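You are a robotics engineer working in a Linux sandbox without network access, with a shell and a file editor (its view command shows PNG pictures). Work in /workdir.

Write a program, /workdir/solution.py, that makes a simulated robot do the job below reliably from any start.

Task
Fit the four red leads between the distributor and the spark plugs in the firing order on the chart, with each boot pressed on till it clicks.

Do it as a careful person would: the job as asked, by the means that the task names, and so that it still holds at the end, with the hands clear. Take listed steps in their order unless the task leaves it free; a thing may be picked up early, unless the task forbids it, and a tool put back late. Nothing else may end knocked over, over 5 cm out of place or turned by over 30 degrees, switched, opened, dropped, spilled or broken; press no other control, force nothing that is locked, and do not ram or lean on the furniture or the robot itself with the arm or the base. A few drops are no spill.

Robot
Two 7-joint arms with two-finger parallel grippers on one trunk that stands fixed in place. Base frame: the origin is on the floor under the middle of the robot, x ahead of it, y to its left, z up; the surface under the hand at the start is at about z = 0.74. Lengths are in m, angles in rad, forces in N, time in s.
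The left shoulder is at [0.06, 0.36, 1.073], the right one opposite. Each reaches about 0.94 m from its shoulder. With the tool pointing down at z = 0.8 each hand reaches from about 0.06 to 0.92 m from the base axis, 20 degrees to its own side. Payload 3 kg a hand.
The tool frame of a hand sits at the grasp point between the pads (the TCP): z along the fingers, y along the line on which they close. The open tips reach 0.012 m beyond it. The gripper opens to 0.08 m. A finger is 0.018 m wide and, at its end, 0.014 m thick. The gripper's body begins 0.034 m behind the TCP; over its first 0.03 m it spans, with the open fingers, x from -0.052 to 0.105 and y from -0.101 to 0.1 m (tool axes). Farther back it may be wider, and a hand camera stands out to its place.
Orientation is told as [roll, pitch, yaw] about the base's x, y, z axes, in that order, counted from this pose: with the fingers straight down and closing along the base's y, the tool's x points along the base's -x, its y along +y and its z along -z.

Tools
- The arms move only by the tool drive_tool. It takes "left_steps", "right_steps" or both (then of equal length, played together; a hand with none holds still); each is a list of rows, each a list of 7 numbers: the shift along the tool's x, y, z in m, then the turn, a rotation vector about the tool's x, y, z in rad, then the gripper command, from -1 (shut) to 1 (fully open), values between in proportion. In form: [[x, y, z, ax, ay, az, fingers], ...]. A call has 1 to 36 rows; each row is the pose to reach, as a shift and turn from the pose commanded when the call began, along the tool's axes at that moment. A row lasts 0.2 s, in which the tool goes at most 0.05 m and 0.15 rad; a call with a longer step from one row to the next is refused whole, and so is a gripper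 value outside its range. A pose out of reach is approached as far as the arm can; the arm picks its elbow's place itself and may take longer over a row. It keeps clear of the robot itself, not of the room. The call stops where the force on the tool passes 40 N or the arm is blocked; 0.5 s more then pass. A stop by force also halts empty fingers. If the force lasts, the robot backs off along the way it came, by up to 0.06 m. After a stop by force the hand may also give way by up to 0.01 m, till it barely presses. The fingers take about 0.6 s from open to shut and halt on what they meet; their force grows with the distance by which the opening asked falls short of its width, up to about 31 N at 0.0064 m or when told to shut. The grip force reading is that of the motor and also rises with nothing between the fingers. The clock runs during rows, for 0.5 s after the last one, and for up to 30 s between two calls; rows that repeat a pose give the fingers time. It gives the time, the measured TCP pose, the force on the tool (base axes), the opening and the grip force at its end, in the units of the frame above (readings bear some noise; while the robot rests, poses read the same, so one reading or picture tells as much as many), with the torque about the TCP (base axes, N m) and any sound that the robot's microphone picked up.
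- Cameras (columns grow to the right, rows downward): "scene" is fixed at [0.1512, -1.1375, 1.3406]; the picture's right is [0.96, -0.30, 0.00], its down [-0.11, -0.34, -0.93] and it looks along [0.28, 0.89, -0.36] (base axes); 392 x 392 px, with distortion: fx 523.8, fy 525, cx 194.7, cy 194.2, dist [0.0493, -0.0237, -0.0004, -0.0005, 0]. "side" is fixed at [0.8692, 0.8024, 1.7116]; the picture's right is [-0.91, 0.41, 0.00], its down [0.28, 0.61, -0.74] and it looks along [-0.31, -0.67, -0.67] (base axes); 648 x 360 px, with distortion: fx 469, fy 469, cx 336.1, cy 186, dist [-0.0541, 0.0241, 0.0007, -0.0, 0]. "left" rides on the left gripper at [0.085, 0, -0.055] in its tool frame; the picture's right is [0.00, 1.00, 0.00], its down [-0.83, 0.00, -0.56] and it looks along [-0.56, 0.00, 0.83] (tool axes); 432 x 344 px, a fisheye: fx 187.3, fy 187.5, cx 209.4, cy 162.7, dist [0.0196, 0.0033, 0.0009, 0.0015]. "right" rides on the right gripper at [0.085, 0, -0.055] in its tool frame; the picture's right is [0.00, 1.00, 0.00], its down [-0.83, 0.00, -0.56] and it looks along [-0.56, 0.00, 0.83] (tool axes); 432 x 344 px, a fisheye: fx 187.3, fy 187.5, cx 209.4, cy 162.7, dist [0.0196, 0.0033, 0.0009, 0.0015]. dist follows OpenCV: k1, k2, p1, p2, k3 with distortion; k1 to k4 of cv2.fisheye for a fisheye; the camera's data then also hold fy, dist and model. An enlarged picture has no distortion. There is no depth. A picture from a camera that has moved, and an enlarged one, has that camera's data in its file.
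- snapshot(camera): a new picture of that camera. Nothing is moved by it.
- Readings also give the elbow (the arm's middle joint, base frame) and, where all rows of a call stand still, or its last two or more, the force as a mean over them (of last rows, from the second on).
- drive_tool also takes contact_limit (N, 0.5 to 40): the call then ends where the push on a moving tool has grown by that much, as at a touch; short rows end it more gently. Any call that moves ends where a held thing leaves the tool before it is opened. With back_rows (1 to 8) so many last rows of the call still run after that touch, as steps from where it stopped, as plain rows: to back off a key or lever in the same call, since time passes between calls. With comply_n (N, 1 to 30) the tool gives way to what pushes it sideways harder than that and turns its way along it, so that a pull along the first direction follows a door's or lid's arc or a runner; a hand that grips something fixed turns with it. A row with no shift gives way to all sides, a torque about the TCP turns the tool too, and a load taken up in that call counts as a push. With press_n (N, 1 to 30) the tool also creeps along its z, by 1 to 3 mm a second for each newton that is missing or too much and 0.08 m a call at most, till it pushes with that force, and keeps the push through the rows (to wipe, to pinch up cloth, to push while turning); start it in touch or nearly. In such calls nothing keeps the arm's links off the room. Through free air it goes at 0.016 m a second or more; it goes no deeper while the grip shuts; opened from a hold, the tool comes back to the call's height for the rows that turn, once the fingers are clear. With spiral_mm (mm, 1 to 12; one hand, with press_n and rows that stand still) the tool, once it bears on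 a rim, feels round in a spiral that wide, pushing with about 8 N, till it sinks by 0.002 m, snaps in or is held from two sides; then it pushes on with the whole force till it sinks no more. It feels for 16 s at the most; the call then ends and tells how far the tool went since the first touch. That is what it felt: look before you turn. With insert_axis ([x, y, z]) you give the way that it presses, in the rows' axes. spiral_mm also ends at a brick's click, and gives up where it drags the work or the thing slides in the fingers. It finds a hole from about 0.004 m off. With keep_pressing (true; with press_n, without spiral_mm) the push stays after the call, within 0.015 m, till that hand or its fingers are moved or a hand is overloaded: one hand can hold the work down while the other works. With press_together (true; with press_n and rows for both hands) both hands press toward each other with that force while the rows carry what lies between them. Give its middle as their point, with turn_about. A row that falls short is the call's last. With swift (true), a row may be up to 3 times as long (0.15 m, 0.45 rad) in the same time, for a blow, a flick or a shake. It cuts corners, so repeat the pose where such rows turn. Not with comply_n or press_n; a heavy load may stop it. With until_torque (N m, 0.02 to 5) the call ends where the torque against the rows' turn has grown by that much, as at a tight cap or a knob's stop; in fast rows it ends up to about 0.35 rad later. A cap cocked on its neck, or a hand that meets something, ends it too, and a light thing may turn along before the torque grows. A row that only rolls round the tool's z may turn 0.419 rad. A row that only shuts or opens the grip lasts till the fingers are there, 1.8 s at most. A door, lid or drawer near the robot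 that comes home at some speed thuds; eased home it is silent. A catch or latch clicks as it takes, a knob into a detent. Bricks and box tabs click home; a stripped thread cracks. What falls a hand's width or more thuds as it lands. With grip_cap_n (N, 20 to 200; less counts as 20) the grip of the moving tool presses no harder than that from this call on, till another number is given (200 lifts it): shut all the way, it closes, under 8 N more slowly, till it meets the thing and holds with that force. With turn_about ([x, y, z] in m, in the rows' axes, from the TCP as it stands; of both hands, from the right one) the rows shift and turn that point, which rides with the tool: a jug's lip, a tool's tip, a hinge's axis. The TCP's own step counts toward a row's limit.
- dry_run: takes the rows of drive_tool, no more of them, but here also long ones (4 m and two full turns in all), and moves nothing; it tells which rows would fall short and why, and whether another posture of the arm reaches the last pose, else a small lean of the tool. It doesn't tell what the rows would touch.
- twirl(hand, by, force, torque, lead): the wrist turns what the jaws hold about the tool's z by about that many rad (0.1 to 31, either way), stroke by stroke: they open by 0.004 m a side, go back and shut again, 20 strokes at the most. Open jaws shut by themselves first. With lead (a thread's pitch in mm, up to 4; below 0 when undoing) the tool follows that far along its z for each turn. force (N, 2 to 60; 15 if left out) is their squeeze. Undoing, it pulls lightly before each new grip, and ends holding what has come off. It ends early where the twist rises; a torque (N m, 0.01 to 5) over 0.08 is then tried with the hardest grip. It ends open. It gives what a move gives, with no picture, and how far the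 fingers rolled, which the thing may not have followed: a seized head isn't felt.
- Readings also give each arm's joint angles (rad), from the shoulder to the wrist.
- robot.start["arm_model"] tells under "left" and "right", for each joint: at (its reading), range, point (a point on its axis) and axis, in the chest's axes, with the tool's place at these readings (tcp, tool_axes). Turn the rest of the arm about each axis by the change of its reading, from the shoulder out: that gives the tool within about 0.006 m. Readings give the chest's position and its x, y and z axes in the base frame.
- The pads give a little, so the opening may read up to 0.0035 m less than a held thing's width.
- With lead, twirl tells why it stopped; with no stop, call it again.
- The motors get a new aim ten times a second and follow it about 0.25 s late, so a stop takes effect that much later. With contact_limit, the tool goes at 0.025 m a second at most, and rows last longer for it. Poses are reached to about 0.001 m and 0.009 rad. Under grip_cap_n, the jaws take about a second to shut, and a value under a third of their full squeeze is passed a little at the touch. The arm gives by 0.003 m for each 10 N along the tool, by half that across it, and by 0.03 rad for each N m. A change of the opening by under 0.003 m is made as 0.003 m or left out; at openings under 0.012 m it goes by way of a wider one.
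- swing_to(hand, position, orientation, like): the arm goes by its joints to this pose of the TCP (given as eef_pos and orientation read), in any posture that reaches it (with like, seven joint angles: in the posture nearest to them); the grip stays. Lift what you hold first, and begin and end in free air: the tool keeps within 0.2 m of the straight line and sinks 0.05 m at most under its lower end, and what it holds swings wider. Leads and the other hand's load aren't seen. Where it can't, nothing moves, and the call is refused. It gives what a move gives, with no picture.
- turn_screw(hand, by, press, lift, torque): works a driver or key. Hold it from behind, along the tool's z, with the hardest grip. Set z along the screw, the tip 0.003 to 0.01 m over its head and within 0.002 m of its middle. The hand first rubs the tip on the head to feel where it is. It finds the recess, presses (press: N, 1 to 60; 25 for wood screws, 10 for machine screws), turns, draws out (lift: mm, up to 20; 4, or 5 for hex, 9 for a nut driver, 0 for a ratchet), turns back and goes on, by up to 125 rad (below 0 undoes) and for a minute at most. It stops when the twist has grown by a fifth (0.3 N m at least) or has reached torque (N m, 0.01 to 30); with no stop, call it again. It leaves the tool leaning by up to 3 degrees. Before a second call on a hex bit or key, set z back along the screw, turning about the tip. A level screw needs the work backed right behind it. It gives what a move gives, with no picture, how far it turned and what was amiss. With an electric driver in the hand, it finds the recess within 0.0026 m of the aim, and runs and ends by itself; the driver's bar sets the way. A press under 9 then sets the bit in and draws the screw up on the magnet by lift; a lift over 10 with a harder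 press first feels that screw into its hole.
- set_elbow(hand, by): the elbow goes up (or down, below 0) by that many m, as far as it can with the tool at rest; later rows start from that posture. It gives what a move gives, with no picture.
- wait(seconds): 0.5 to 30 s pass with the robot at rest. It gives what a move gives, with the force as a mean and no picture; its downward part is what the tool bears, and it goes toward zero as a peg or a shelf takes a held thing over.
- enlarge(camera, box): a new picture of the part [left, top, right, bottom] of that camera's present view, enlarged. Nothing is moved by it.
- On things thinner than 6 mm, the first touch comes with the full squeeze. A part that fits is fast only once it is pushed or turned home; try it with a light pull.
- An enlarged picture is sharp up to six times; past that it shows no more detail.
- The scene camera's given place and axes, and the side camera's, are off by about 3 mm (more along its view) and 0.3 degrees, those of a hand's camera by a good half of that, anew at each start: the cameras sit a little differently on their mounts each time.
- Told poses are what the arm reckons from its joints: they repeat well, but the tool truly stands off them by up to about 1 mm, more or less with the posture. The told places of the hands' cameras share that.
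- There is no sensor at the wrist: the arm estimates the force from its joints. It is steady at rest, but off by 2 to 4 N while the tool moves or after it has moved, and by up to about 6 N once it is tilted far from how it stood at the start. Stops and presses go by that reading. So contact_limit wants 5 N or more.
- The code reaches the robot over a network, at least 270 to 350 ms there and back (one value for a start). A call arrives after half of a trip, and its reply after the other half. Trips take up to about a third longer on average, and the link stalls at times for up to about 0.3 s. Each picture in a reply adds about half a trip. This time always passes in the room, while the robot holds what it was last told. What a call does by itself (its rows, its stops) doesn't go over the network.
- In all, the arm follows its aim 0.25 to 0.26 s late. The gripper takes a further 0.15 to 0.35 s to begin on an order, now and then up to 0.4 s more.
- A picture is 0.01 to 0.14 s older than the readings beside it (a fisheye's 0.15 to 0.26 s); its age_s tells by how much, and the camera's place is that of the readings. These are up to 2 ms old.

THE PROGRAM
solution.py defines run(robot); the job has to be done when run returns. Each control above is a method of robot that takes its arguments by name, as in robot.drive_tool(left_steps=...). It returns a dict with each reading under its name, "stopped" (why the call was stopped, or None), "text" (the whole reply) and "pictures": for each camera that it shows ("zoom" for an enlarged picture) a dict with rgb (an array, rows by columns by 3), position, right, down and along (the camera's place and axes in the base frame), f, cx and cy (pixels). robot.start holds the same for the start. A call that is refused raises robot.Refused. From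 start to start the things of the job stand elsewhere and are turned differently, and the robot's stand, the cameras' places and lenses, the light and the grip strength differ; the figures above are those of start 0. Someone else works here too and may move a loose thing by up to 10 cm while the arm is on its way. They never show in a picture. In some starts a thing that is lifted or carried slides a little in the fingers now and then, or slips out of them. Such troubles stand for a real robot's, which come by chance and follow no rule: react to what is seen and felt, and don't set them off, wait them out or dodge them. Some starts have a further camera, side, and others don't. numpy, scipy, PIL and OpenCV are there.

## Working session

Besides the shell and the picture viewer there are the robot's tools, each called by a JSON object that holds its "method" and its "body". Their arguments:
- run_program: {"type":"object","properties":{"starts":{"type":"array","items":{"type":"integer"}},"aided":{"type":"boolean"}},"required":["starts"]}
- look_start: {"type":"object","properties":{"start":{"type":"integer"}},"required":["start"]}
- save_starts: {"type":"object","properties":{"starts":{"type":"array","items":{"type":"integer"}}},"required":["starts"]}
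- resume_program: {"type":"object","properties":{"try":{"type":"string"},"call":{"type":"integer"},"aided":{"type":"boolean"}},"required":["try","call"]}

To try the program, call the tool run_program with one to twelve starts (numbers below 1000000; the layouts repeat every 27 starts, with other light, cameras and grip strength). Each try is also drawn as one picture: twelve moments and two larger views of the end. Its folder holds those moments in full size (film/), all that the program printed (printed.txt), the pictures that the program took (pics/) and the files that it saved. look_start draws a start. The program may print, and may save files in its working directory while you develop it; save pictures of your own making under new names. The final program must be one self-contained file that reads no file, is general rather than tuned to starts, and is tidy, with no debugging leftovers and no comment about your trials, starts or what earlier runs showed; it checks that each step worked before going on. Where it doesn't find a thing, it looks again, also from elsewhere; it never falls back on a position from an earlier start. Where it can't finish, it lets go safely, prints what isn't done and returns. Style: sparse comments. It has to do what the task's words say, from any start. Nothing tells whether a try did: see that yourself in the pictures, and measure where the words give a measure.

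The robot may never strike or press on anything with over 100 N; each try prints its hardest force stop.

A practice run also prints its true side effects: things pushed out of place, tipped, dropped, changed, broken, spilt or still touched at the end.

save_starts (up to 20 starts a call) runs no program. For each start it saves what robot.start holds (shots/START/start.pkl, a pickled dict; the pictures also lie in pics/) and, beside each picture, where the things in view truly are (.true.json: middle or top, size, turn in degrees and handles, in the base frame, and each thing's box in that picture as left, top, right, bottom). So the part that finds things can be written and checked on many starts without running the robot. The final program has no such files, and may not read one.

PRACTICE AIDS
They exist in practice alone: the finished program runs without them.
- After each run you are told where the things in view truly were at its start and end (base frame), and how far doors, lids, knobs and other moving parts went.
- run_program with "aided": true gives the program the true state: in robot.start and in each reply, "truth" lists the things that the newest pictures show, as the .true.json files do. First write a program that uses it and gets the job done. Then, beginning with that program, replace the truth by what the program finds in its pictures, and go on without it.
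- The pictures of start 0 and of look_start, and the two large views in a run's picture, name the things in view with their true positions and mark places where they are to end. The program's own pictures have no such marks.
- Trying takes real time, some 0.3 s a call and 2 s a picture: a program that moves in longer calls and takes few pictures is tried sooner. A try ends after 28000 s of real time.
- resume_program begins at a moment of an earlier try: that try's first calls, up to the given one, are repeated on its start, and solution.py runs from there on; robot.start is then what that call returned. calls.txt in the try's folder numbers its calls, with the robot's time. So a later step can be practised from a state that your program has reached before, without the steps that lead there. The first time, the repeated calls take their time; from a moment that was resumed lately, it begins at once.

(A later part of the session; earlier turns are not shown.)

```bash
cd /workdir; cat src/d_site.py src/e_stance.py src/l_links.py
```

```text
def balls(points, radius):
    points = np.reshape(points, (-1, 3))
    return np.column_stack([points, np.full(len(points), radius)])


def boot_balls(boot):
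    return np.vstack([balls(boot.at(np.linspace(0.018, 0.042, 5)), BOOT_RADIUS),
                      balls(boot.at(np.array([0.003, 0.009])), 0.006)])


def hand_balls(pose, gap):
    spots = [grid(*(line([a], [b], 0.02)[:, 0] for a, b in zip(*box))).reshape(-1, 3) for box in hand_boxes(gap)]
    return balls(pose.out(np.vstack(spots)), 0.003)


def room(poses, gap, obstacles):
    """The least distance from the hand at these poses to the obstacles, up to 5 cm."""
    boxes = hand_boxes(gap)
    middle, half = boxes.mean(1), (boxes[:, 1] - boxes[:, 0]) / 2
    least = 0.05
    for pose in poses:
        local = pose.into(obstacles[:, :3])
        near = (np.abs(local - [0.03, 0, -0.17]) < [0.12, 0.14, 0.23]).all(1)
        beyond = np.abs(local[near, None] - middle) - half
        distance = norm(np.maximum(beyond, 0)) + np.minimum(beyond.max(-1), 0)
        least = (distance - obstacles[near, 3:]).min(initial=least)
    return least


def over_bench(pose, gap):
    boxes = hand_boxes(gap)
    return pose.p[2] + (boxes * pose.R[2]).min(1).sum(1).min() - BENCH


def swept(poses, step=0.02):
    steps = [poses[0]]
    for a, b in zip(poses, poses[1:]):
        count = int(np.ceil(max(norm(b.p - a.p) / step, a.turn_to(b) / 0.2, 0.1)))
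        steps += [a.toward(b, k / count) for k in range(1, count + 1)]
    return steps


def arch(one, other):
    """The expected course of a cable between two upright boots."""
    t = np.linspace(0, 1, 41)[:, None]
    for rise in np.arange(0.05, 0.3, 0.005):
        points = ((1 - t) ** 3 * one + 3 * t * (1 - t) ** 2 * (one + rise * Z)
                  + 3 * t * t * (1 - t) * (other + rise * Z) + t ** 3 * other)
        if norm(np.diff(points, axis=0)).sum() > CABLE_LENGTH:
            break
    return points


class Site:
    """What is known of the bench: the head, the chart and the leads fitted so far."""

    def __init__(self, head, chart, wiring):
        self.head, self.chart, self.wiring = head, chart, wiring
        self.tips = head.out(TIPS)
        self.seated = set()
        self.cables = {}
        self.failures = []

    def seat(self, terminal):
        return Boot(self.tips[terminal] + (BOOT_LENGTH - SEAT_DEPTH) * Z, -Z)

    def spot(self, ahead, left, z):
        return np.array([self.head.p[0] + ahead, self.head.p[1] + left, z])

    def dislike(self, pose):
        """A cost for trying again what has failed from about this pose."""
        return sum(1.5 for failed in self.failures if norm(failed.p - pose.p) < 0.02 and failed.turn_to(pose) < 0.3)

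    @cached_property
    def engine(self):
        hx, hy = HEAD_HALF
        xs, ys = line([-hx], [hx], 0.008)[:, 0], line([-hy], [hy], 0.008)[:, 0]
        ring = np.array([heading(a) for a in np.arange(0, 6.28, 0.2)])
        parts = [balls(grid(xs * 0.88, ys * 0.97, [HEAD_TOP - 0.002]), 0.002),
                 balls(grid([-hx, hx], ys, [0.02, 0.03, 0.04]), 0.001),
                 balls(grid(xs, [-hy, hy], [0.02, 0.03, 0.04]), 0.001),
                 balls(grid([-0.064, 0.064], ys * 1.15, [0.004]), 0.004),
                 balls(grid(xs * 1.28, [-0.206, 0.206], [0.004]), 0.004),
                 balls(grid([-0.038, 0.038], 0.057 * np.arange(-3, 4), [0.051]), 0.007)]
        parts += [balls(ring * radius + z * Z, 0.005) for radius, z in
                  [(0.041, 0.075), (0.041, 0.088), (0.04, 0.101), (0.04, 0.116), (0.025, 0.118)]]
        parts += [balls(tip - np.outer([0.004, 0.012, 0.02], Z), 0.005) for tip in TIPS]
        parts += [balls(tip - 0.03 * Z, 0.011) for tip in TIPS]
        # The bench farther to the sides is not looked at, so it counts as occupied.
        parts.append(balls(grid(np.arange(-0.3, 0.5, 0.02), [-0.43, 0.43], np.arange(0.01, 0.28, 0.02)), 0.01))
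        parts = np.vstack(parts)
        return np.column_stack([self.head.out(parts[:, :3]), parts[:, 3]])

    def hard(self, but=None):
        sheet = on_chart(grid(np.arange(-0.21, 0.211, 0.015), np.arange(0, 0.301, 0.015)))
        prop = grid([0.15, 0.19], [-0.21, 0.21], np.arange(0, 0.2, 0.02))
        parts = [self.engine, balls(self.chart.out(sheet), 0.008), balls(self.chart.out(prop), 0.008)]
        return np.vstack(parts + [boot_balls(self.seat(t)) for t in self.seated if t != but])

    def soft(self):
        return balls(np.vstack([np.zeros((0, 3)), *self.cables.values()]), CABLE_RADIUS)

    def is_open(self, points):
        """Whether a loose boot could be at these points."""
        local = self.head.into(points)
        x, y, z = np.moveaxis(np.abs(local), -1, 0)
        solid = (((x < HEAD_HALF[0]) & (y < HEAD_HALF[1]) & (z < HEAD_TOP))
                 | ((np.hypot(x, y) < 0.05) & (z < 0.155)))
        x, y, z = np.moveaxis(self.chart.into(points), -1, 0)
        solid |= (np.abs(y) < 0.21) & (z < 0.27) & (x > z / np.tan(CHART_LEAN) - 0.005)
        for terminal in self.seated:
            solid |= norm(points - self.seat(terminal).neck) < 0.018
        return ~solid & (np.abs(local[..., :2]) < [0.35, 0.5]).all(-1) & (local[..., 2] > -0.06)


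SLANT = np.radians(37)
HOLD = 0.022
PAD_MIDDLE = 0.002

Lead = namedtuple("Lead", "boot cable score")
Grasp = namedtuple("Grasp", "cost pose gap lead held spent")


def tightness(distance, wanted):
    return max(0.0, 1 - distance / wanted)


def grasp_on(point, axis, forward, slant):
    R = grip_frame(axis, forward, slant)
    return Pose(point - PAD_MIDDLE * R[:, 2], R)


def pick_options(site, lead, others):
    """Ways to take this lead from above by its boot, or by the cable near it, with their cost."""
    own = cKDTree(np.vstack([lead.cable, lead.boot.at(np.linspace(0, BOOT_LENGTH, 6))]))
    loose = np.vstack([balls(np.zeros((0, 3)), 0)] + [
        part for other in others for part in (boot_balls(other.boot), balls(other.cable, CABLE_RADIUS))])
    loose = loose[own.query(loose[:, :3])[0] > 0.007]
    hard = site.hard()
    hard = hard[norm(hard[:, :2] - lead.boot.neck[:2]) < 0.4]
    places = [(along, lead.boot.at(along), lead.boot.axis) for along in (HOLD, 0.034)]
    places += [(-0.01 * k, lead.cable[k], unit(lead.cable[k - 2] - lead.cable[k + 2])) for k in range(3, 16, 2)
               if abs(lead.cable[k, 2] - BENCH - CABLE_RADIUS) < 0.007]
    options = []
    for along, point, axis in places:
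        on_boot = along > 0
        slants = np.radians([37, 18, 0, -12, -24] if on_boot else [0, -15])
        rolls = np.radians([0, -7, 7] if on_boot else [0])
        if not on_boot:
            point, axis = np.append(point[:2], BENCH + CABLE_RADIUS), unit(across(axis, Z))
        for slant, roll, skew in product(slants, rolls, np.radians([0, -13, 13, -26, 26, -38, 38])):
            gap = ((0.032 if on_boot else 0.022) + 0.018 * abs(np.sin(skew))) / np.cos(skew)
            way = turn(Z, skew) @ axis
            pose = grasp_on(point, way, turn(way, roll) @ -Z, slant)
            least = max(0.001 - over_bench(pose, gap), 0)
            for lift in {least, max(least, 0.005 * on_boot)}:
                raised = pose.shifted(lift * Z)
                firm = room([raised], gap, hard) if lift < 0.0085 else -1
                if firm < 0:
                    continue
                cost = (3 * tightness(firm, 0.012) + 4 * tightness(room([raised], gap, loose), 0.004)
                        + 2 * abs(roll) + 3 * skew ** 2 + 40 * lift + 1.5 * abs(axis[2])
                        + 1.5 * max(0.0, abs(axis[0]) - 0.5) + 0.3 * (along > HOLD)
                        + (0 if slant == SLANT and along == HOLD else 0.7 + 0.5 * abs(slant))
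                        + (0 if on_boot else 1.5 - 15 * along) + site.dislike(raised))
                held = Boot(point - max(along, 0) * way, way).into(raised)
                options.append(Grasp(cost + 2 * tightness(lead.score, 0.8), raised, gap, lead, held, max(-along, 0)))
    ranked = []
    for option in sorted(options, key=lambda option: option.cost)[:12]:
        path = swept([option.pose.shifted(0.01 * Z), option.pose.shifted(0.3 * Z)], 0.025)
        if room(path, option.gap, hard) > 0.002:
            brush = tightness(room(path, option.gap, site.soft()), 0.01)
            ranked.append(option._replace(cost=option.cost + 2 * brush))
    return ranked


CARRY_Z = 1.12
SHOW_Z = 1.24
READY = SEAT_DEPTH + 0.008
RELEASE_GAP = 0.027
GOOD_AXIS = np.array([np.cos(SLANT), 0, np.sin(SLANT)])
GOOD_GRIP = Boot(PAD_MIDDLE * Z - HOLD * GOOD_AXIS, GOOD_AXIS)

Stance = namedtuple("Stance", "cost terminal yaw")
Approach = namedtuple("Approach", "top behind ready home")
Showing = namedtuple("Showing", "holder boot eyes catcher")


def grip_fault(held):
    """How far from good a grip is, given the boot in tool axes; over 1 it can't be pressed on."""
    pad = PAD_MIDDLE * Z - held.neck
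    return max(angle_between(held.axis, GOOD_AXIS) / 0.35, abs(pad @ held.axis - HOLD) / 0.013,
               norm(across(pad, held.axis)) / 0.008)


def holding(held, boot, yaw):
    """The hand's pose that stands the boot it holds upright there, facing along yaw."""
    R = grip_frame(-Z, heading(yaw), 0) @ grip_frame(held.axis, Z, 0).T
    return Pose(boot.mouth - R @ held.mouth, R)


def approach(held, seat, yaw):
    """Hand poses on the way to a seat: overhead, behind it, just over the tip, and home."""
    home = holding(held, seat, yaw)
    behind = home.shifted((READY + 0.035) * Z - 0.05 * heading(yaw))
    return Approach(behind.at_height(CARRY_Z), behind, home.shifted(READY * Z), home)


def showing(held, spent, middle, toward, holder_yaw, catcher_yaw):
    """How one hand lets a lead hang toward the other, with spent metres of its cable behind the grip."""
    neck = np.append(middle[:2], SHOW_Z) - (0.1 - 0.25 * spent) * toward
    lean = turn(np.cross(Z, toward), np.radians(45 + 560 * spent))
    upright = holding(held, Boot(np.zeros(3), -Z), holder_yaw)
    boot = Boot(neck + (0.187 - 0.65 * spent) * toward - (0.175 - 0.3 * spent) * Z, unit(0.28 * toward - Z))
    forward = heading(catcher_yaw)
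    aside = np.cross(Z, forward)
    eyes = [Pose(boot.middle - 0.08 * forward + offset * aside + 0.12 * Z, aimed(catcher_yaw, np.radians(66)))
            for offset in np.array([-0.06, 0.06]) + 0.06 * (aside @ toward)]
    return Showing(Pose(neck + lean @ upright.p, lean @ upright.R), boot, eyes,
                   grasp_on(boot.at(HOLD), boot.axis, forward, SLANT))


def stances(site, arm, terminal, held, ease):
    """The directions from which this arm can serve the terminal, best first."""
    hard, soft = site.hard(but=terminal), site.soft()
    hard = hard[norm(hard[:, :2] - site.tips[terminal, :2]) < 0.42]
    options = []
    for swing in np.radians(np.arange(-130, 101, 5)):
        yaw = arm.inward - arm.side * swing
        poses = approach(held, site.seat(terminal), yaw)
        if room(poses[2:], RELEASE_GAP, hard) > -0.001 and (leeway := ease(arm, poses)) > 0.02:
            path = swept(poses)
            cost = (4 * tightness(room(path, RELEASE_GAP, hard), 0.008) ** 2 + 2 * tightness(leeway, 0.25) ** 2
                    + 0.5 * tightness(room(path, RELEASE_GAP, soft), 0.01) + 0.12 * swing ** 2
                    + site.dislike(poses.home))
            options.append(Stance(cost, terminal, yaw))
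    return sorted(options)


def plan_stances(site, ends, held, ease):
    """A stance for each arm that leaves the hands room beside each other."""
    first, second = ends
    plans = []
    for one, two in product(*(stances(site, arm, ends[arm], held[arm], ease)[:14] for arm in ends)):
        moving = approach(held[first], site.seat(one.terminal), one.yaw)
        waiting = approach(held[second], site.seat(two.terminal), two.yaw)
        apart = min(room(moving, RELEASE_GAP, hand_balls(waiting.behind, 0.018)),
                    room(moving[:1], RELEASE_GAP, hand_balls(waiting.top, 0.018)))
        plans.append((one.cost + two.cost + 3 * tightness(apart, 0.05), {first: one, second: two}))
    if not plans:
        raise Trouble("the hands have no way to these terminals")
    return min(plans, key=lambda plan: plan[0])[1]


class Linkage:
    """One arm's joints, to foresee how its posture runs along a path."""

    def __init__(self, start, name, side):
        model = start["arm_model"][name]
        chest = Pose(np.array(start["chest position"]), np.array(start["chest axes"]).T)
        self.side, self.rest = side, np.array(model["at"])
        self.low, self.high = np.array(model["range"]).T
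        self.points, self.axes = chest.out(model["point"]), unit(model["axis"]) @ chest.R.T
        self.tool = Pose(chest.out(model["tcp"]), chest.R @ np.array(model["tool_axes"]).T)

    def step(self, joints, pose):
        """One least-motion step of many postures toward the pose, and the ease of each before it."""
        R, shift = np.eye(3)[None], np.zeros((len(joints), 3))
        points, axes = [], []
        for point, axis, angle in zip(self.points, self.axes, (joints - self.rest).T):
            points.append(R @ point + shift)
            R = R @ turn(axis, angle[:, None])
            axes.append(R @ axis)
            shift = points[-1] - R @ point
        points, axes, tcp = np.stack(points, 1), np.stack(axes, 1), R @ self.tool.p + shift
        miss = np.hstack([pose.p - tcp, 0.3 * Rotation.from_matrix(pose.R @ (R @ self.tool.R).mT).as_rotvec()])
        effects = np.dstack([np.cross(axes, tcp[:, None] - points), 0.3 * axes])
        margin = np.minimum(joints - self.low, self.high - joints)
        free = effects
        for _ in range(2):
            change = (free @ np.linalg.solve(free.mT @ free + 2e-4 * np.eye(6), miss[..., None]))[..., 0]
            free = effects * ((margin > 0.02) | (change * (self.low + self.high - 2 * joints) > 0))[..., None]
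        change /= np.maximum(1, np.abs(change).max(1, keepdims=True) / 0.4)
        usable, elbow = effects * ramp(margin, 0, 0.25)[..., None], points[:, 3]
        ease = np.min([margin.min(1) + 0.1,
                       6 * np.sqrt(np.abs(np.linalg.eigvalsh(usable.mT @ usable)[:, 0])) - 0.1,
                       5 * (self.side * elbow[:, 1] + np.maximum(elbow[:, 0] - 0.15, 0) - 0.14),
                       5 * (elbow[:, 2] - 0.9)], axis=0)
        return np.clip(joints + change, self.low + 0.01, self.high - 0.01), ease - 20 * norm(miss)

    def follow(self, joints, poses):
        """The least ease on the way from each posture; below 0 the arm can't follow."""
        least = 1.0
        for pose in swept(poses, 0.05):
            for _ in range(3):
                joints, ease = self.step(joints, pose)
            least = np.minimum(least, ease)
        return least

    def postures(self, pose):
        """Many postures that reach the pose; the least bad one if none does."""
        random = np.random.default_rng(0)
        joints = self.low + (self.high - self.low) * random.uniform(0.05, 0.95, (250, 7))
        for steps in (16, 8, 8):
            for _ in range(steps):
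                joints, ease = self.step(joints, pose)
            found = joints[ease > min(0, ease.max() - 1e-6)]
            near = joints[np.argsort(-ease)[:max(len(found), 30)]]
            lonely = 1 / (norm(near[:, None] - near) < 0.6).sum(1)
            joints = random.choice(near, 150, p=lonely / lonely.sum()) + random.normal(0, 0.35, (150, 7))
        return found
```

```bash
cd /workdir; cat src/m_rig.py
```

```text
UPRIGHT_TOOL = np.diag([-1.0, 1.0, -1.0])


class Arm:
    """One arm's last readings and what its hand holds."""

    def __init__(self, start, name, side):
        self.name, self.side = name, side
        self.inward = -side * np.pi / 2
        self.links = Linkage(start, name, side)
        self.opening = 0.08
        self.boot, self.spent = None, 0.0
        self.way_out = []
        self.read(start)

    def read(self, reply):
        tilt = Rotation.from_euler("xyz", reply[f"{self.name}_orientation"]).as_matrix()
        self.pose = Pose(np.array(reply[f"{self.name}_eef_pos"]), tilt @ UPRIGHT_TOOL)
        self.joints = np.array(reply[f"{self.name}_joint angles"])
        self.gap = reply[f"{self.name}_finger_gap"]
        self.force = np.array(reply[f"{self.name}_force"])
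        if self.gap < 0.003:
            self.boot = None

    def ease_at_best(self, poses):
        return self.links.follow(self.links.postures(poses[-1]), poses[::-1]).max()

    def ease_from_here(self, poses):
        return self.links.follow(self.joints[None], [self.pose, *poses])[0]


class Rig:
    """The robot's controls, in base-frame poses."""

    def __init__(self, robot):
        self.robot = robot
        self.arms = self.left, self.right = Arm(robot.start, "left", 1), Arm(robot.start, "right", -1)
        pictures = {arm: robot.start["pictures"][arm.name] for arm in self.arms}
        self.gains = {arm: white_balance(picture) for arm, picture in pictures.items()}
        self.lenses = {arm: View(picture).seen_from(arm.pose) for arm, picture in pictures.items()}
        self.mounts = dict.fromkeys(self.arms, np.zeros(6))

    def read(self, reply):
        for arm in self.arms:
            arm.read(reply)
        return reply

    def other(self, arm):
        return self.left if arm is self.right else self.right

    def send(self, tracks, **options):
        steps = {f"{arm.name}_steps": [[*arm.pose.into(pose.p).tolist(),
                                        *Rotation.from_matrix(arm.pose.R.T @ pose.R).as_rotvec().tolist(),
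                                        float(np.clip(arm.opening / 0.04 - 1, -1, 1))] for pose in track]
                 for arm, track in tracks.items()}
        try:
            return self.read(self.robot.drive_tool(**steps, **options))
        except self.robot.Refused as refusal:
            raise Trouble(f"a move was refused: {refusal}") from None

    def move(self, paths, step=0.04, **options):
        """Straight lines through each arm's poses, in step; True if all arrived."""
        tracks = {arm: [arm.pose] for arm in paths}
        for leg in range(max(map(len, paths.values()))):
            ends = {arm: (tracks[arm][-1], path[min(leg, len(path) - 1)]) for arm, path in paths.items()}
            count = int(np.ceil(max(max(norm(b.p - a.p) / step, a.turn_to(b) / 0.11, 0.1) for a, b in ends.values())))
            for arm, (a, b) in ends.items():
                tracks[arm] += [a.toward(b, k / count) for k in range(1, count + 1)]
        tracks = {arm: track[1:] + track[-1:] for arm, track in tracks.items()}
        for first in range(0, max(map(len, tracks.values())), 24):
            part = {arm: track[first:first + 24] for arm, track in tracks.items()}
            if self.send(part, **options)["stopped"]:
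                return False
            if any(norm(arm.pose.p - track[-1].p) > 0.008 or arm.pose.turn_to(track[-1]) > 0.035
                   for arm, track in part.items()):
                return False
        return True

    def set_opening(self, arm, opening):
        arm.opening = opening
        self.send({arm: [arm.pose] * 3})

    def prepare(self, arm, poses):
        """Takes the empty hand to the first pose, and there to a posture that will carry it along the others."""
        self.move({arm: poses[:1]})
        postures = np.vstack([arm.joints, arm.links.postures(arm.pose)])
        ease = arm.links.follow(postures, [arm.pose, *poses])
        merit = np.minimum(ease, 0.3) - 0.015 * norm(postures - arm.joints)
        note("prepare", arm.name, ease[0], ease.max()) #D
        for best in np.argsort(-merit)[:5]:
            if merit[best] < merit[0] + 0.03:
                return
            try:
                self.read(self.robot.swing_to(
                    hand=arm.name, position=arm.pose.p.tolist(), like=postures[best].tolist(),
                    orientation=Rotation.from_matrix(arm.pose.R @ UPRIGHT_TOOL).as_euler("xyz").tolist()))
                note("swung", norm(postures[0] - arm.joints), norm(postures[best] - arm.joints), ease[best], arm.ease_from_here(poses)) #D
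                return
            except self.robot.Refused:
                note("swing refused") #D
                continue

    def look(self, arm, points=None, margin=0.0):
        """A new picture from this hand, enlarged to take in the points with that margin in metres."""
        if points is None:
            picture, within = self.robot.snapshot(camera=arm.name)["pictures"][arm.name], np.inf
        else:
            lens, points = self.lenses[arm], arm.pose.into(np.reshape(points, (-1, 3)))
            pixels = lens.project(points)
            low, high = pixels.min(0), pixels.max(0)
            half = min((high - low).max() / 2 + margin * lens.scale(points.mean(0)), lens.size.min() / 2 - 1)
            centre = np.clip((low + high) / 2, half, lens.size - half)
            box = np.round([*(centre - half), *(centre + half)]).astype(int).tolist()
            picture = self.robot.enlarge(camera=arm.name, box=box)["pictures"]["zoom"]
            within = norm(points - lens.position).max() - 0.025
        view = View(picture, self.gains[arm]).corrected(self.mounts[arm])
        for hand in self.arms:
            view.hide_hand(hand.pose, hand.gap, within)
        return view
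```

```bash
cd /workdir; cat src/r_job.py
```

```text
ATTEMPTS = 6
CATCH_GAP = 0.06
WATCH_PLACES = [(-0.11, 0.22), (-0.02, 0.15), (0.11, 0.19)]


class Job:
    def __init__(self, robot):
        self.rig = Rig(robot)
        self.site = None
        self.attempt = 0
        self.trying = None

    @property
    def holders(self):
        return [arm for arm in self.rig.arms if arm.boot]

    def go(self, paths, **options):
        holders = self.holders
        arrived = self.rig.move(paths, **options)
        if holders != self.holders:
            raise Trouble("the lead slipped out of the fingers")
        if not arrived:
            raise Trouble("an arm did not get where it was sent")

    def watch_pose(self, arm, ahead, aside):
        return Pose(self.site.spot(ahead, arm.side * aside, CLEAR_Z), aimed(arm.inward, np.radians(100)))

    def park_pose(self, arm):
        return Pose(self.site.spot(-0.05, arm.side * 0.36, 1.2), aimed(arm.inward, np.radians(80)))

    def survey_site(self):
        """Finds the engine and its chart, reads the chart and calibrates the cameras."""
        rig = self.rig
        for ahead, dip in ((0.38, 70), (0.32, 85), (0.46, 75), (0.28, 60)):
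            rig.move({arm: [Pose(np.array([ahead, arm.side * 0.2, CARRY_Z]), aimed(0, np.radians(dip)))]
                      for arm in rig.arms})
            wide = [rig.look(arm) for arm in rig.arms]
            rough = find_head(wide)
            if rough is None:
                continue
            head = standing(*rough)
            sheets = [rig.look(arm, head.out([0.26, 0, 0.12]), 0.26) for arm in rig.arms]
            chart = find_chart(wide, [rough[0] + 0.25, rough[1], 0], [0.15, 0.25, 0.4])
            wiring = chart is not None and read_chart(sheets, standing(*chart))
            if not wiring:
                continue
            groups = [[rig.look(arm, head.out(TIPS), 0.03)] for arm in rig.arms]
            for forth, aside, z, dip in ((-0.09, 0.2, CLEAR_Z, 100), (-0.03, 0.16, 1.0, 55)):
                rig.move({arm: [Pose(np.array([rough[0] + forth, rough[1] + arm.side * aside, z]),
                                     aimed(arm.inward, np.radians(dip)))] for arm in rig.arms})
                for arm, group in zip(rig.arms, groups):
                    group.append(rig.look(arm, head.out(TIPS[TIPS[:, 1] * arm.side > -0.03]), 0.02))
            self.rise()
            record("head", left=groups[0], right=groups[1], rough=rough) #D
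            if found := fit_head(groups, rough):
                rig.mounts = dict(zip(rig.arms, found[1]))
                note("head", found[0].p * 1000, found[1], wiring) #D
                return Site(found[0], standing(*chart), wiring)
        raise Trouble("the engine or its chart could not be made out")

    def rise(self):
        self.rig.move({arm: [arm.pose.at_height(max(arm.pose.p[2], CARRY_Z))] for arm in self.rig.arms}, step=0.025)

    def inspect(self):
        """Notes where the chart stands now, and which terminals show their brass again."""
        rig, site = self.rig, self.site
        for arm in rig.arms:
            way = [self.watch_pose(arm, *place) for place in WATCH_PLACES]
            if arm.ease_from_here(way) < 0.15:
                rig.prepare(arm, [self.park_pose(arm), *way])
        self.go({arm: [self.watch_pose(arm, *WATCH_PLACES[0])] for arm in rig.arms})
        wide = [rig.look(arm) for arm in rig.arms]
        before = [*site.chart.p[:2], np.arctan2(site.chart.R[1, 0], site.chart.R[0, 0])]
        chart = find_chart(wide, before, [0.1, 0.1, 0.2])
        note("chart", None if chart is None else chart - before) #D
        if chart is not None and norm((chart - before)[:2]) > 0.02:
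            site.chart = standing(*chart)
        if site.seated:
            views = [rig.look(arm, site.tips, 0.03) for arm in rig.arms]
            record("bare", views=views, site=site) #D
            misses = np.array([brass_misses(view, site.tips - BRASS_DROP * Z) for view in views])
            site.seated -= set(np.flatnonzero(misses.max(0) < 0.003).tolist())

    def find_leads(self):
        """The loose boots, each with its cable; later attempts look from elsewhere and more widely."""
        rig, site = self.rig, self.site
        shift, margin = [(0, 0.21), (0.03, 0.26), (-0.03, 0.32)][self.attempt % 3]
        places = {arm: [self.watch_pose(arm, ahead + shift, aside + shift) for ahead, aside in WATCH_PLACES]
                  for arm in rig.arms}
        views = {arm: [] for arm in rig.arms}
        for number in range(len(WATCH_PLACES)):
            self.go({arm: [places[arm][number]] for arm in rig.arms})
            for arm in rig.arms:
                views[arm].append(rig.look(arm, site.spot(-0.01, arm.side * 0.19, BENCH), margin))
        everything = sum(views.values(), [])
        record("leads", views=everything, site=site) #D
        found = sum((find_boots(group, site.is_open) for group in views.values()), [])
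        leads = []
        for score, boot in sorted(found, key=lambda pair: -pair[0]):
            if all(norm(boot.middle - lead.boot.middle) > 0.016 for lead in leads):
                cable, red = trace_cable(everything, boot)
                if red[:15].mean() > 0.5:
                    leads.append(Lead(boot, cable, score))
        return leads

    def showing(self, holder, held, spent=0.0, plan=None, share=0.0):
        """How this hand shows its lead to the other, both turned by that share toward their stances."""
        site, catcher = self.site, self.rig.other(holder)
        if not plan:
            return showing(held, spent, site.head.p, heading(holder.inward), holder.inward, catcher.inward)
        mine, other = (site.tips[plan[arm].terminal] for arm in (holder, catcher))
        return showing(held, spent, (mine + other) / 2, unit(across(other - mine, Z)),
                       *(arm.inward + share * (plan[arm].yaw - arm.inward) for arm in (holder, catcher)))

    def lifting(self, arm, pose, held, spent):
        """The way of a hand that has taken a lead at this pose: up, and on to where it shows it."""
        shown = self.showing(arm, held, spent).holder
        return [pose.at_height(SHOW_Z - 0.08), Pose(np.append(pose.p[:2], shown.p[2]), shown.R), shown]

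    def choose_grasp(self, leads, plan):
        """The best grasp on a loose lead, with the arm for it and that arm's whole way."""
        grasps = [grasp for lead in leads for grasp in pick_options(self.site, lead, leads)]
        best = (np.inf, None, None, None)
        for grasp in sorted(grasps, key=lambda grasp: grasp.cost):
            for arm in self.rig.arms:
                way = [grasp.pose.at_height(CLEAR_Z), grasp.pose,
                       *self.lifting(arm, grasp.pose, grasp.held, grasp.spent)]
                cost = (grasp.cost + 0.4 * angle_between(grasp.pose.R[:, 1], way[-1].R[:, 1]) ** 2
                        + 0.8 * abs(plan[self.rig.other(arm)].yaw + arm.inward))
                if cost < best[0] and (ease := arm.ease_at_best(way)) > 0.02:
                    best = min(best, (cost + 2 * tightness(ease, 0.25) ** 2, grasp, arm, way), key=lambda it: it[0])
        if best[1] is None:
            raise Trouble("no loose lead was found that a hand can take")
        return best[1:]

    def pick(self, plan):
        """Takes a lead off the bench and holds it up."""
        rig = self.rig
        leads = self.find_leads() #D
        grasp, arm, way = self.choose_grasp(self.find_leads() if 0 else leads, plan)
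        pose, boot = grasp.pose, grasp.lead.boot
        note("pick", len(leads), arm.name, grasp.cost, grasp.spent, np.degrees(np.arcsin(grasp.held.axis[2])), boot.middle, "err", boot_error(boot)) #D
        self.go({hand: [self.park_pose(hand)] for hand in rig.arms})
        rig.prepare(arm, [self.park_pose(arm), *way])
        arm.opening, arm.way_out, self.trying = grasp.gap, way[:1], pose
        views = []
        for path in ([way[0], pose.shifted(0.13 * Z)], [pose.shifted(0.04 * Z)]):
            self.go({arm: path})
            views.append(rig.look(arm, boot.middle, 0.055))
        record("close", views=views, boot=boot) #D
        lying = abs(boot.middle[2] - BENCH - BOOT_RADIUS) < 0.001
        found, match = fit_boot(views, boot, [0.003, 0.003, 0.0005 if lying else 0.004, 0.06, 0.06, 0.005 if lying else 0.1])
        note("close", match, "err", boot_error(found)) #D
        if not grasp.spent:
            if match < 0.5:
                raise Trouble("the lead is no longer where it was seen")
            pose = pose.shifted(found.middle - boot.middle)
        rig.move({arm: [pose.shifted(0.025 * Z), pose]}, contact_limit=8)
        if norm(arm.pose.p - pose.p) > 0.005:
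            raise Trouble("the fingers met something on the way down")
        self.shut(arm, grasp.held, grasp.spent)
        self.go({arm: way[2:3]}, step=0.025)
        arm.way_out, self.trying = [], None
        self.go({arm: way[3:]}, step=0.025)

    def shut(self, arm, held, spent=0.0):
        opening, width = arm.opening, 2 * (CABLE_RADIUS if spent else BOOT_RADIUS)
        self.rig.set_opening(arm, 0)
        note("shut", arm.name, arm.gap) #D
        if not width - 0.0035 < arm.gap < width + 0.002:
            self.rig.set_opening(arm, opening)
            raise Trouble("the fingers did not close on the lead")
        arm.boot, arm.spent = held, spent

    def let_go(self, arm, opening):
        arm.boot = None
        self.rig.set_opening(arm, opening)

    def measure_grip(self, arm):
        """Sees how the boot sits in the hand; True if it can be pressed on like that."""
        view = self.rig.look(arm, arm.pose.out(arm.boot.at(0.026)), 0.04).seen_from(arm.pose)
        record("grip", views=[view], boot=arm.boot, pose=arm.pose) #D
        boot, match = fit_boot([view], arm.boot, [0.007, 0.001, 0.007, 0.15, 0.02, 0.15])
        note("grip", arm.name, match, "fault", grip_fault(boot), "err", boot_error(boot.out_of(arm.pose), arm.pose)) #D
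        if match > 0.55:
            arm.boot = Boot(boot.neck * [1, 0, 1], unit(boot.axis * [1, 0, 1]))
        return match > 0.55 and grip_fault(arm.boot) < 1 and arm.gap > 0.0145

    def catch(self, holder, shown):
        """The holder lets the lead hang toward the other hand, which takes the free boot."""
        rig, catcher = self.rig, self.rig.other(holder)
        catcher.opening = CATCH_GAP
        self.go({holder: [shown.holder]}, step=0.025)
        views, expected = [], shown.boot.middle
        for eye in shown.eyes + [eye.shifted(-0.03 * Z).backed(0.04) for eye in shown.eyes[::-1]]:
            self.go({catcher: [eye]})
            views.append(rig.look(catcher, expected, 0.07 + 0.025 * len(views)))
            found = find_boots(views, lambda points: norm(points - expected) < 0.04 * (len(views) + 1), 10) if views[1:] else []
            if found := [(score - 3 * norm(boot.middle - expected), boot) for score, boot in found if boot.middle[2] > 0.95]:
                break
        else:
            record("hang", views=views, expected=expected) #D
            raise Trouble("the free end of the lead was not found")
        record("hang", views=views, expected=expected) #D
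        boot = max(found, key=lambda pair: pair[0])[1]
        note("hang", len(views), len(found), "off", boot.middle - expected, np.degrees(angle_between(boot.axis, -Z)), "err", boot_error(boot)) #D
        forward = across(shown.eyes[0].R[:, 2], Z)
        pose = grasp_on(boot.at(HOLD), boot.axis, forward, SLANT)
        catcher.way_out = [pose.backed(0.09)]
        self.go({catcher: [pose.backed(0.09), pose.backed(0.05)]})
        views.append(rig.look(catcher, boot.middle, 0.05))
        record("near", views=views[-1:], boot=boot) #D
        boot, match = fit_boot(views[-1:], *search_boot(views, boot, [0.006] * 3 + [0.1] * 3)[:1], [0.002] * 3 + [0.04] * 3)
        note("near", match, "err", boot_error(boot)) #D
        if match < 0.5:
            raise Trouble("the free end of the lead is no longer where it was seen")
        pose = grasp_on(boot.at(HOLD), boot.axis, forward, SLANT)
        self.go({catcher: [pose.backed(0.035), pose]}, step=0.02)
        self.shut(catcher, GOOD_GRIP)
        catcher.way_out = []

    def hand_over(self, keeper):
        """With both ends held up side by side, the other hand lets go of its end."""
        giver = self.rig.other(keeper)
        self.go({arm: [self.showing(arm, arm.boot, arm.spent).holder] for arm in self.rig.arms}, step=0.025)
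        self.let_go(giver, CATCH_GAP)
        self.go({giver: [giver.pose.backed(0.05), self.park_pose(giver)]})

    def way_to(self, stance, held=GOOD_GRIP):
        return approach(held, self.site.seat(stance.terminal), stance.yaw)

    def ease_from_catch(self, arm, poses):
        return arm.ease_at_best([self.showing(self.rig.other(arm), GOOD_GRIP).catcher, *poses])

    def grip_both(self, giver, plan):
        """Leaves a boot well held in each hand, with the cable untwisted for the planned stances."""
        rig, keeper = self.rig, self.rig.other(giver)
        first = self.showing(giver, giver.boot, giver.spent)
        options = []
        for share in (1, 0.8, 0.6, 0.3, 0):
            second = self.showing(keeper, GOOD_GRIP, 0, plan, share)
            ways = {keeper: [self.park_pose(keeper), *first.eyes, first.catcher,
                             self.showing(keeper, GOOD_GRIP).holder, second.holder, *self.way_to(plan[keeper])],
                    giver: [Pose(self.park_pose(giver).p, second.eyes[0].R), *second.eyes, second.catcher,
                            *self.way_to(plan[giver])]}
            ease = min(arm.ease_at_best(way) for arm, way in ways.items())
            options.append((min(ease, 0.2) + 0.15 * share, share, ways))
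        _, share, ways = max(options, key=lambda option: option[0])
        note("share", share, [round(option[0], 2) for option in options]) #D
        rig.prepare(keeper, ways[keeper])
        self.catch(giver, first)
        self.hand_over(keeper)
        rig.prepare(giver, ways[giver])
        self.catch(keeper, self.showing(keeper, keeper.boot, 0, plan, share))

    def push_home(self, arm, home):
        """Feels the boot onto the tip below it and pushes in small steps; True once it clicks."""
        rig = self.rig
        self.go({arm: [home.shifted((SEAT_DEPTH + 0.002) * Z)]}, step=0.005)
        reply = rig.send({arm: [arm.pose] * 3}, press_n=12, spiral_mm=4, insert_axis=(-Z @ arm.pose.R).tolist())
        note("spiral", arm.pose.p - home.p, arm.force, (reply["stopped"] or "")[29:70]) #D
        if arm.pose.p[2] - home.p[2] > 0.016 or norm(across(arm.pose.p - home.p, Z)) > 0.009:
            return False
        forces = [] #D
        for _ in range(20):
            height = arm.pose.p[2] - home.p[2]
            if "snap" in reply["text"] or height < -0.005 or not arm.boot:
                break
            step = 0.003 if height > 0.006 and arm.force[2] < 12 else 0.0012
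            reply = rig.send({arm: [arm.pose.shifted(-step * Z)] * 2})
            forces.append(f"{1000 * (arm.pose.p[2] - home.p[2]):.1f}:{arm.force[2]:.0f}") #D
            if reply["stopped"]:
                break
        note("push", "snap" in reply["text"], *forces) #D
        return "snap" in reply["text"]

    def press_on(self, arm, stance):
        """From behind its terminal, presses the boot on till it clicks, lets go and leaves."""
        rig, site = self.rig, self.site
        for _ in range(3):
            good, way = self.measure_grip(arm), self.way_to(stance, arm.boot)
            if not good or room(way[2:], RELEASE_GAP, site.hard()) < -0.002:
                raise Trouble("the boot has shifted in the fingers")
            arm.way_out, self.trying = [way.behind], way.home
            self.go({arm: [way.ready]}, step=0.02)
            if self.measure_grip(arm) and norm(arm.pose.out(arm.boot.mouth) - site.tips[stance.terminal]) < 0.014:
                way = self.way_to(stance, arm.boot)
                arm.way_out = [way.ready, way.behind]
                self.go({arm: [way.ready]})
                if self.push_home(arm, way.home):
                    break
            self.go({arm: arm.way_out}, step=0.008)
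        else:
            raise Trouble("the boot did not click")
        site.seated.add(stance.terminal)
        rig.send({arm: [arm.pose.shifted(0.0002 * max(arm.force[2] - 4, 0) * Z)] * 2})
        self.let_go(arm, RELEASE_GAP)
        arm.way_out, self.trying = [way.behind, way.top], None
        self.go({arm: [arm.pose.backed(0.03), way.behind]}, step=0.015)
        self.go({arm: [way.top, self.park_pose(arm)]})
        arm.way_out = []

    def pull_off(self, arm, stance):
        """Takes a boot off its terminal again, to fit its lead anew."""
        rig, way = self.rig, self.way_to(stance)
        rig.prepare(arm, [self.park_pose(arm), *way])
        arm.opening, arm.way_out, self.trying = RELEASE_GAP, [way.behind, way.top], way.home
        self.go({arm: [way.top, way.behind]})
        arm.way_out.insert(0, way.home.backed(0.03))
        self.go({arm: [way.home.backed(0.03), way.home]}, contact_limit=10)
        self.shut(arm, GOOD_GRIP)
        for _ in range(12):
            if rig.send({arm: [arm.pose.shifted(0.0015 * Z)] * 2})["stopped"] or arm.gap < 0.0145:
                break
            note("pull", arm.pose.p - way.home.p, arm.force) #D
            if arm.pose.p[2] > way.home.p[2] + 0.006 and arm.force[2] > -10:
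                self.site.seated.discard(stance.terminal)
                arm.way_out, self.trying = [way.ready, way.behind], None
                return self.back_out()
        self.let_go(arm, RELEASE_GAP)
        raise Trouble("a boot would not come off again")

    def back_out(self):
        """Each hand leaves the way it came; empty ones park."""
        for arm in self.rig.arms:
            for pose in arm.way_out + ([] if arm.boot else [self.park_pose(arm)]):
                if pose.p[2] > CLEAR_Z > arm.pose.p[2]:
                    self.rig.move({arm: [arm.pose.at_height(CLEAR_Z)]}, step=0.02)
                self.rig.move({arm: [pose]}, step=0.02)
            arm.way_out = []

    def fit_lead(self, pair):
        rig, site = self.rig, self.site
        ends = zip(rig.arms, sorted(pair, key=lambda terminal: -site.tips[terminal, 1]))
        ends = dict(sorted(ends, key=lambda end: -end[1]))
        site.cables.pop(pair, None)
        plan = plan_stances(site, ends, dict.fromkeys(ends, GOOD_GRIP), self.ease_from_catch)
        note("plan", *[f"{a.name[0]}{s.terminal}@{np.degrees(s.yaw):.0f}:{s.cost:.1f}" for a, s in plan.items()]) #D
        for arm in ends:
            if ends[arm] in site.seated:
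                self.pull_off(arm, plan[arm])
        if self.holders:
            self.rise()
        else:
            self.pick(plan)
        if len(self.holders) == 2:
            self.hand_over(min(rig.arms, key=lambda arm: grip_fault(arm.boot) + (arm.gap < 0.0145)))
        if not self.holders:
            raise Trouble("the lead slipped out of the fingers")
        self.grip_both(self.holders[0], plan)
        if not all([self.measure_grip(arm) for arm in ends]):
            raise Trouble("a boot sits badly in the fingers")
        plan = plan_stances(site, ends, {arm: arm.boot for arm in ends}, Arm.ease_from_here)
        note("plan", *[f"{a.name[0]}{s.terminal}@{np.degrees(s.yaw):.0f}:{s.cost:.1f}" for a, s in plan.items()]) #D
        self.go({arm: self.way_to(plan[arm], arm.boot)[:2] for arm in ends}, step=0.025)
        for arm in ends:
            self.press_on(arm, plan[arm])
        site.cables[pair] = arch(*(site.seat(terminal).neck for terminal in pair))

    def put_down(self):
        """Lays a lead that can't be fitted on the bench in front of the engine."""
        rig, site = self.rig, self.site
        for arm in self.holders[1:]:
            self.let_go(arm, CATCH_GAP)
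        for arm in self.holders:
            if all((tower in site.seated) == (plug in site.seated) for tower, plug in site.wiring):
                self.rise()
                self.back_out()
                low = Pose(site.spot(-0.12, arm.side * 0.17, BENCH + 0.025), aimed(arm.inward, np.radians(100)))
                rig.move({arm: [low.at_height(CARRY_Z + 0.05), low.shifted(0.1 * Z)]}, step=0.02)
                rig.move({arm: [low]}, contact_limit=8)
            self.let_go(arm, 0.03)
        self.back_out()

    def unfitted(self):
        """The pairs of terminals still to join: rear towers before front ones, inner plugs before outer."""
        return sorted((pair for pair in self.site.wiring if not self.site.seated.issuperset(pair)),
                      key=lambda pair: (-TIPS[pair[0], 0], abs(TIPS[pair[1], 1])))

    def run(self):
        self.site = site = self.survey_site()
        attempts = dict.fromkeys(site.wiring, 0)
        pair = None
        for _ in range(5 * ATTEMPTS):
            try:
                if not self.holders:
                    self.inspect()
                    pair = next((pair for pair in self.unfitted() if attempts[pair] < ATTEMPTS), None)
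                    if pair is None:
                        break
                self.attempt = attempts[pair]
                attempts[pair] += 1
                self.fit_lead(pair)
            except Trouble as trouble:
                print("Trying again:", trouble)
                note("TROUBLE", trouble) #D
                site.failures += [self.trying] if self.trying else []
                self.trying = None
                self.back_out()
                if self.holders and attempts[pair] == ATTEMPTS:
                    self.put_down()
        self.put_down()
        for tower, plug in self.unfitted():
            print(f"Not done: the lead for plug {plug - 3} is not fitted.")


def run(robot):
    try:
        Job(robot).run()
    except Trouble as trouble:
        print("Not done:", trouble)
```

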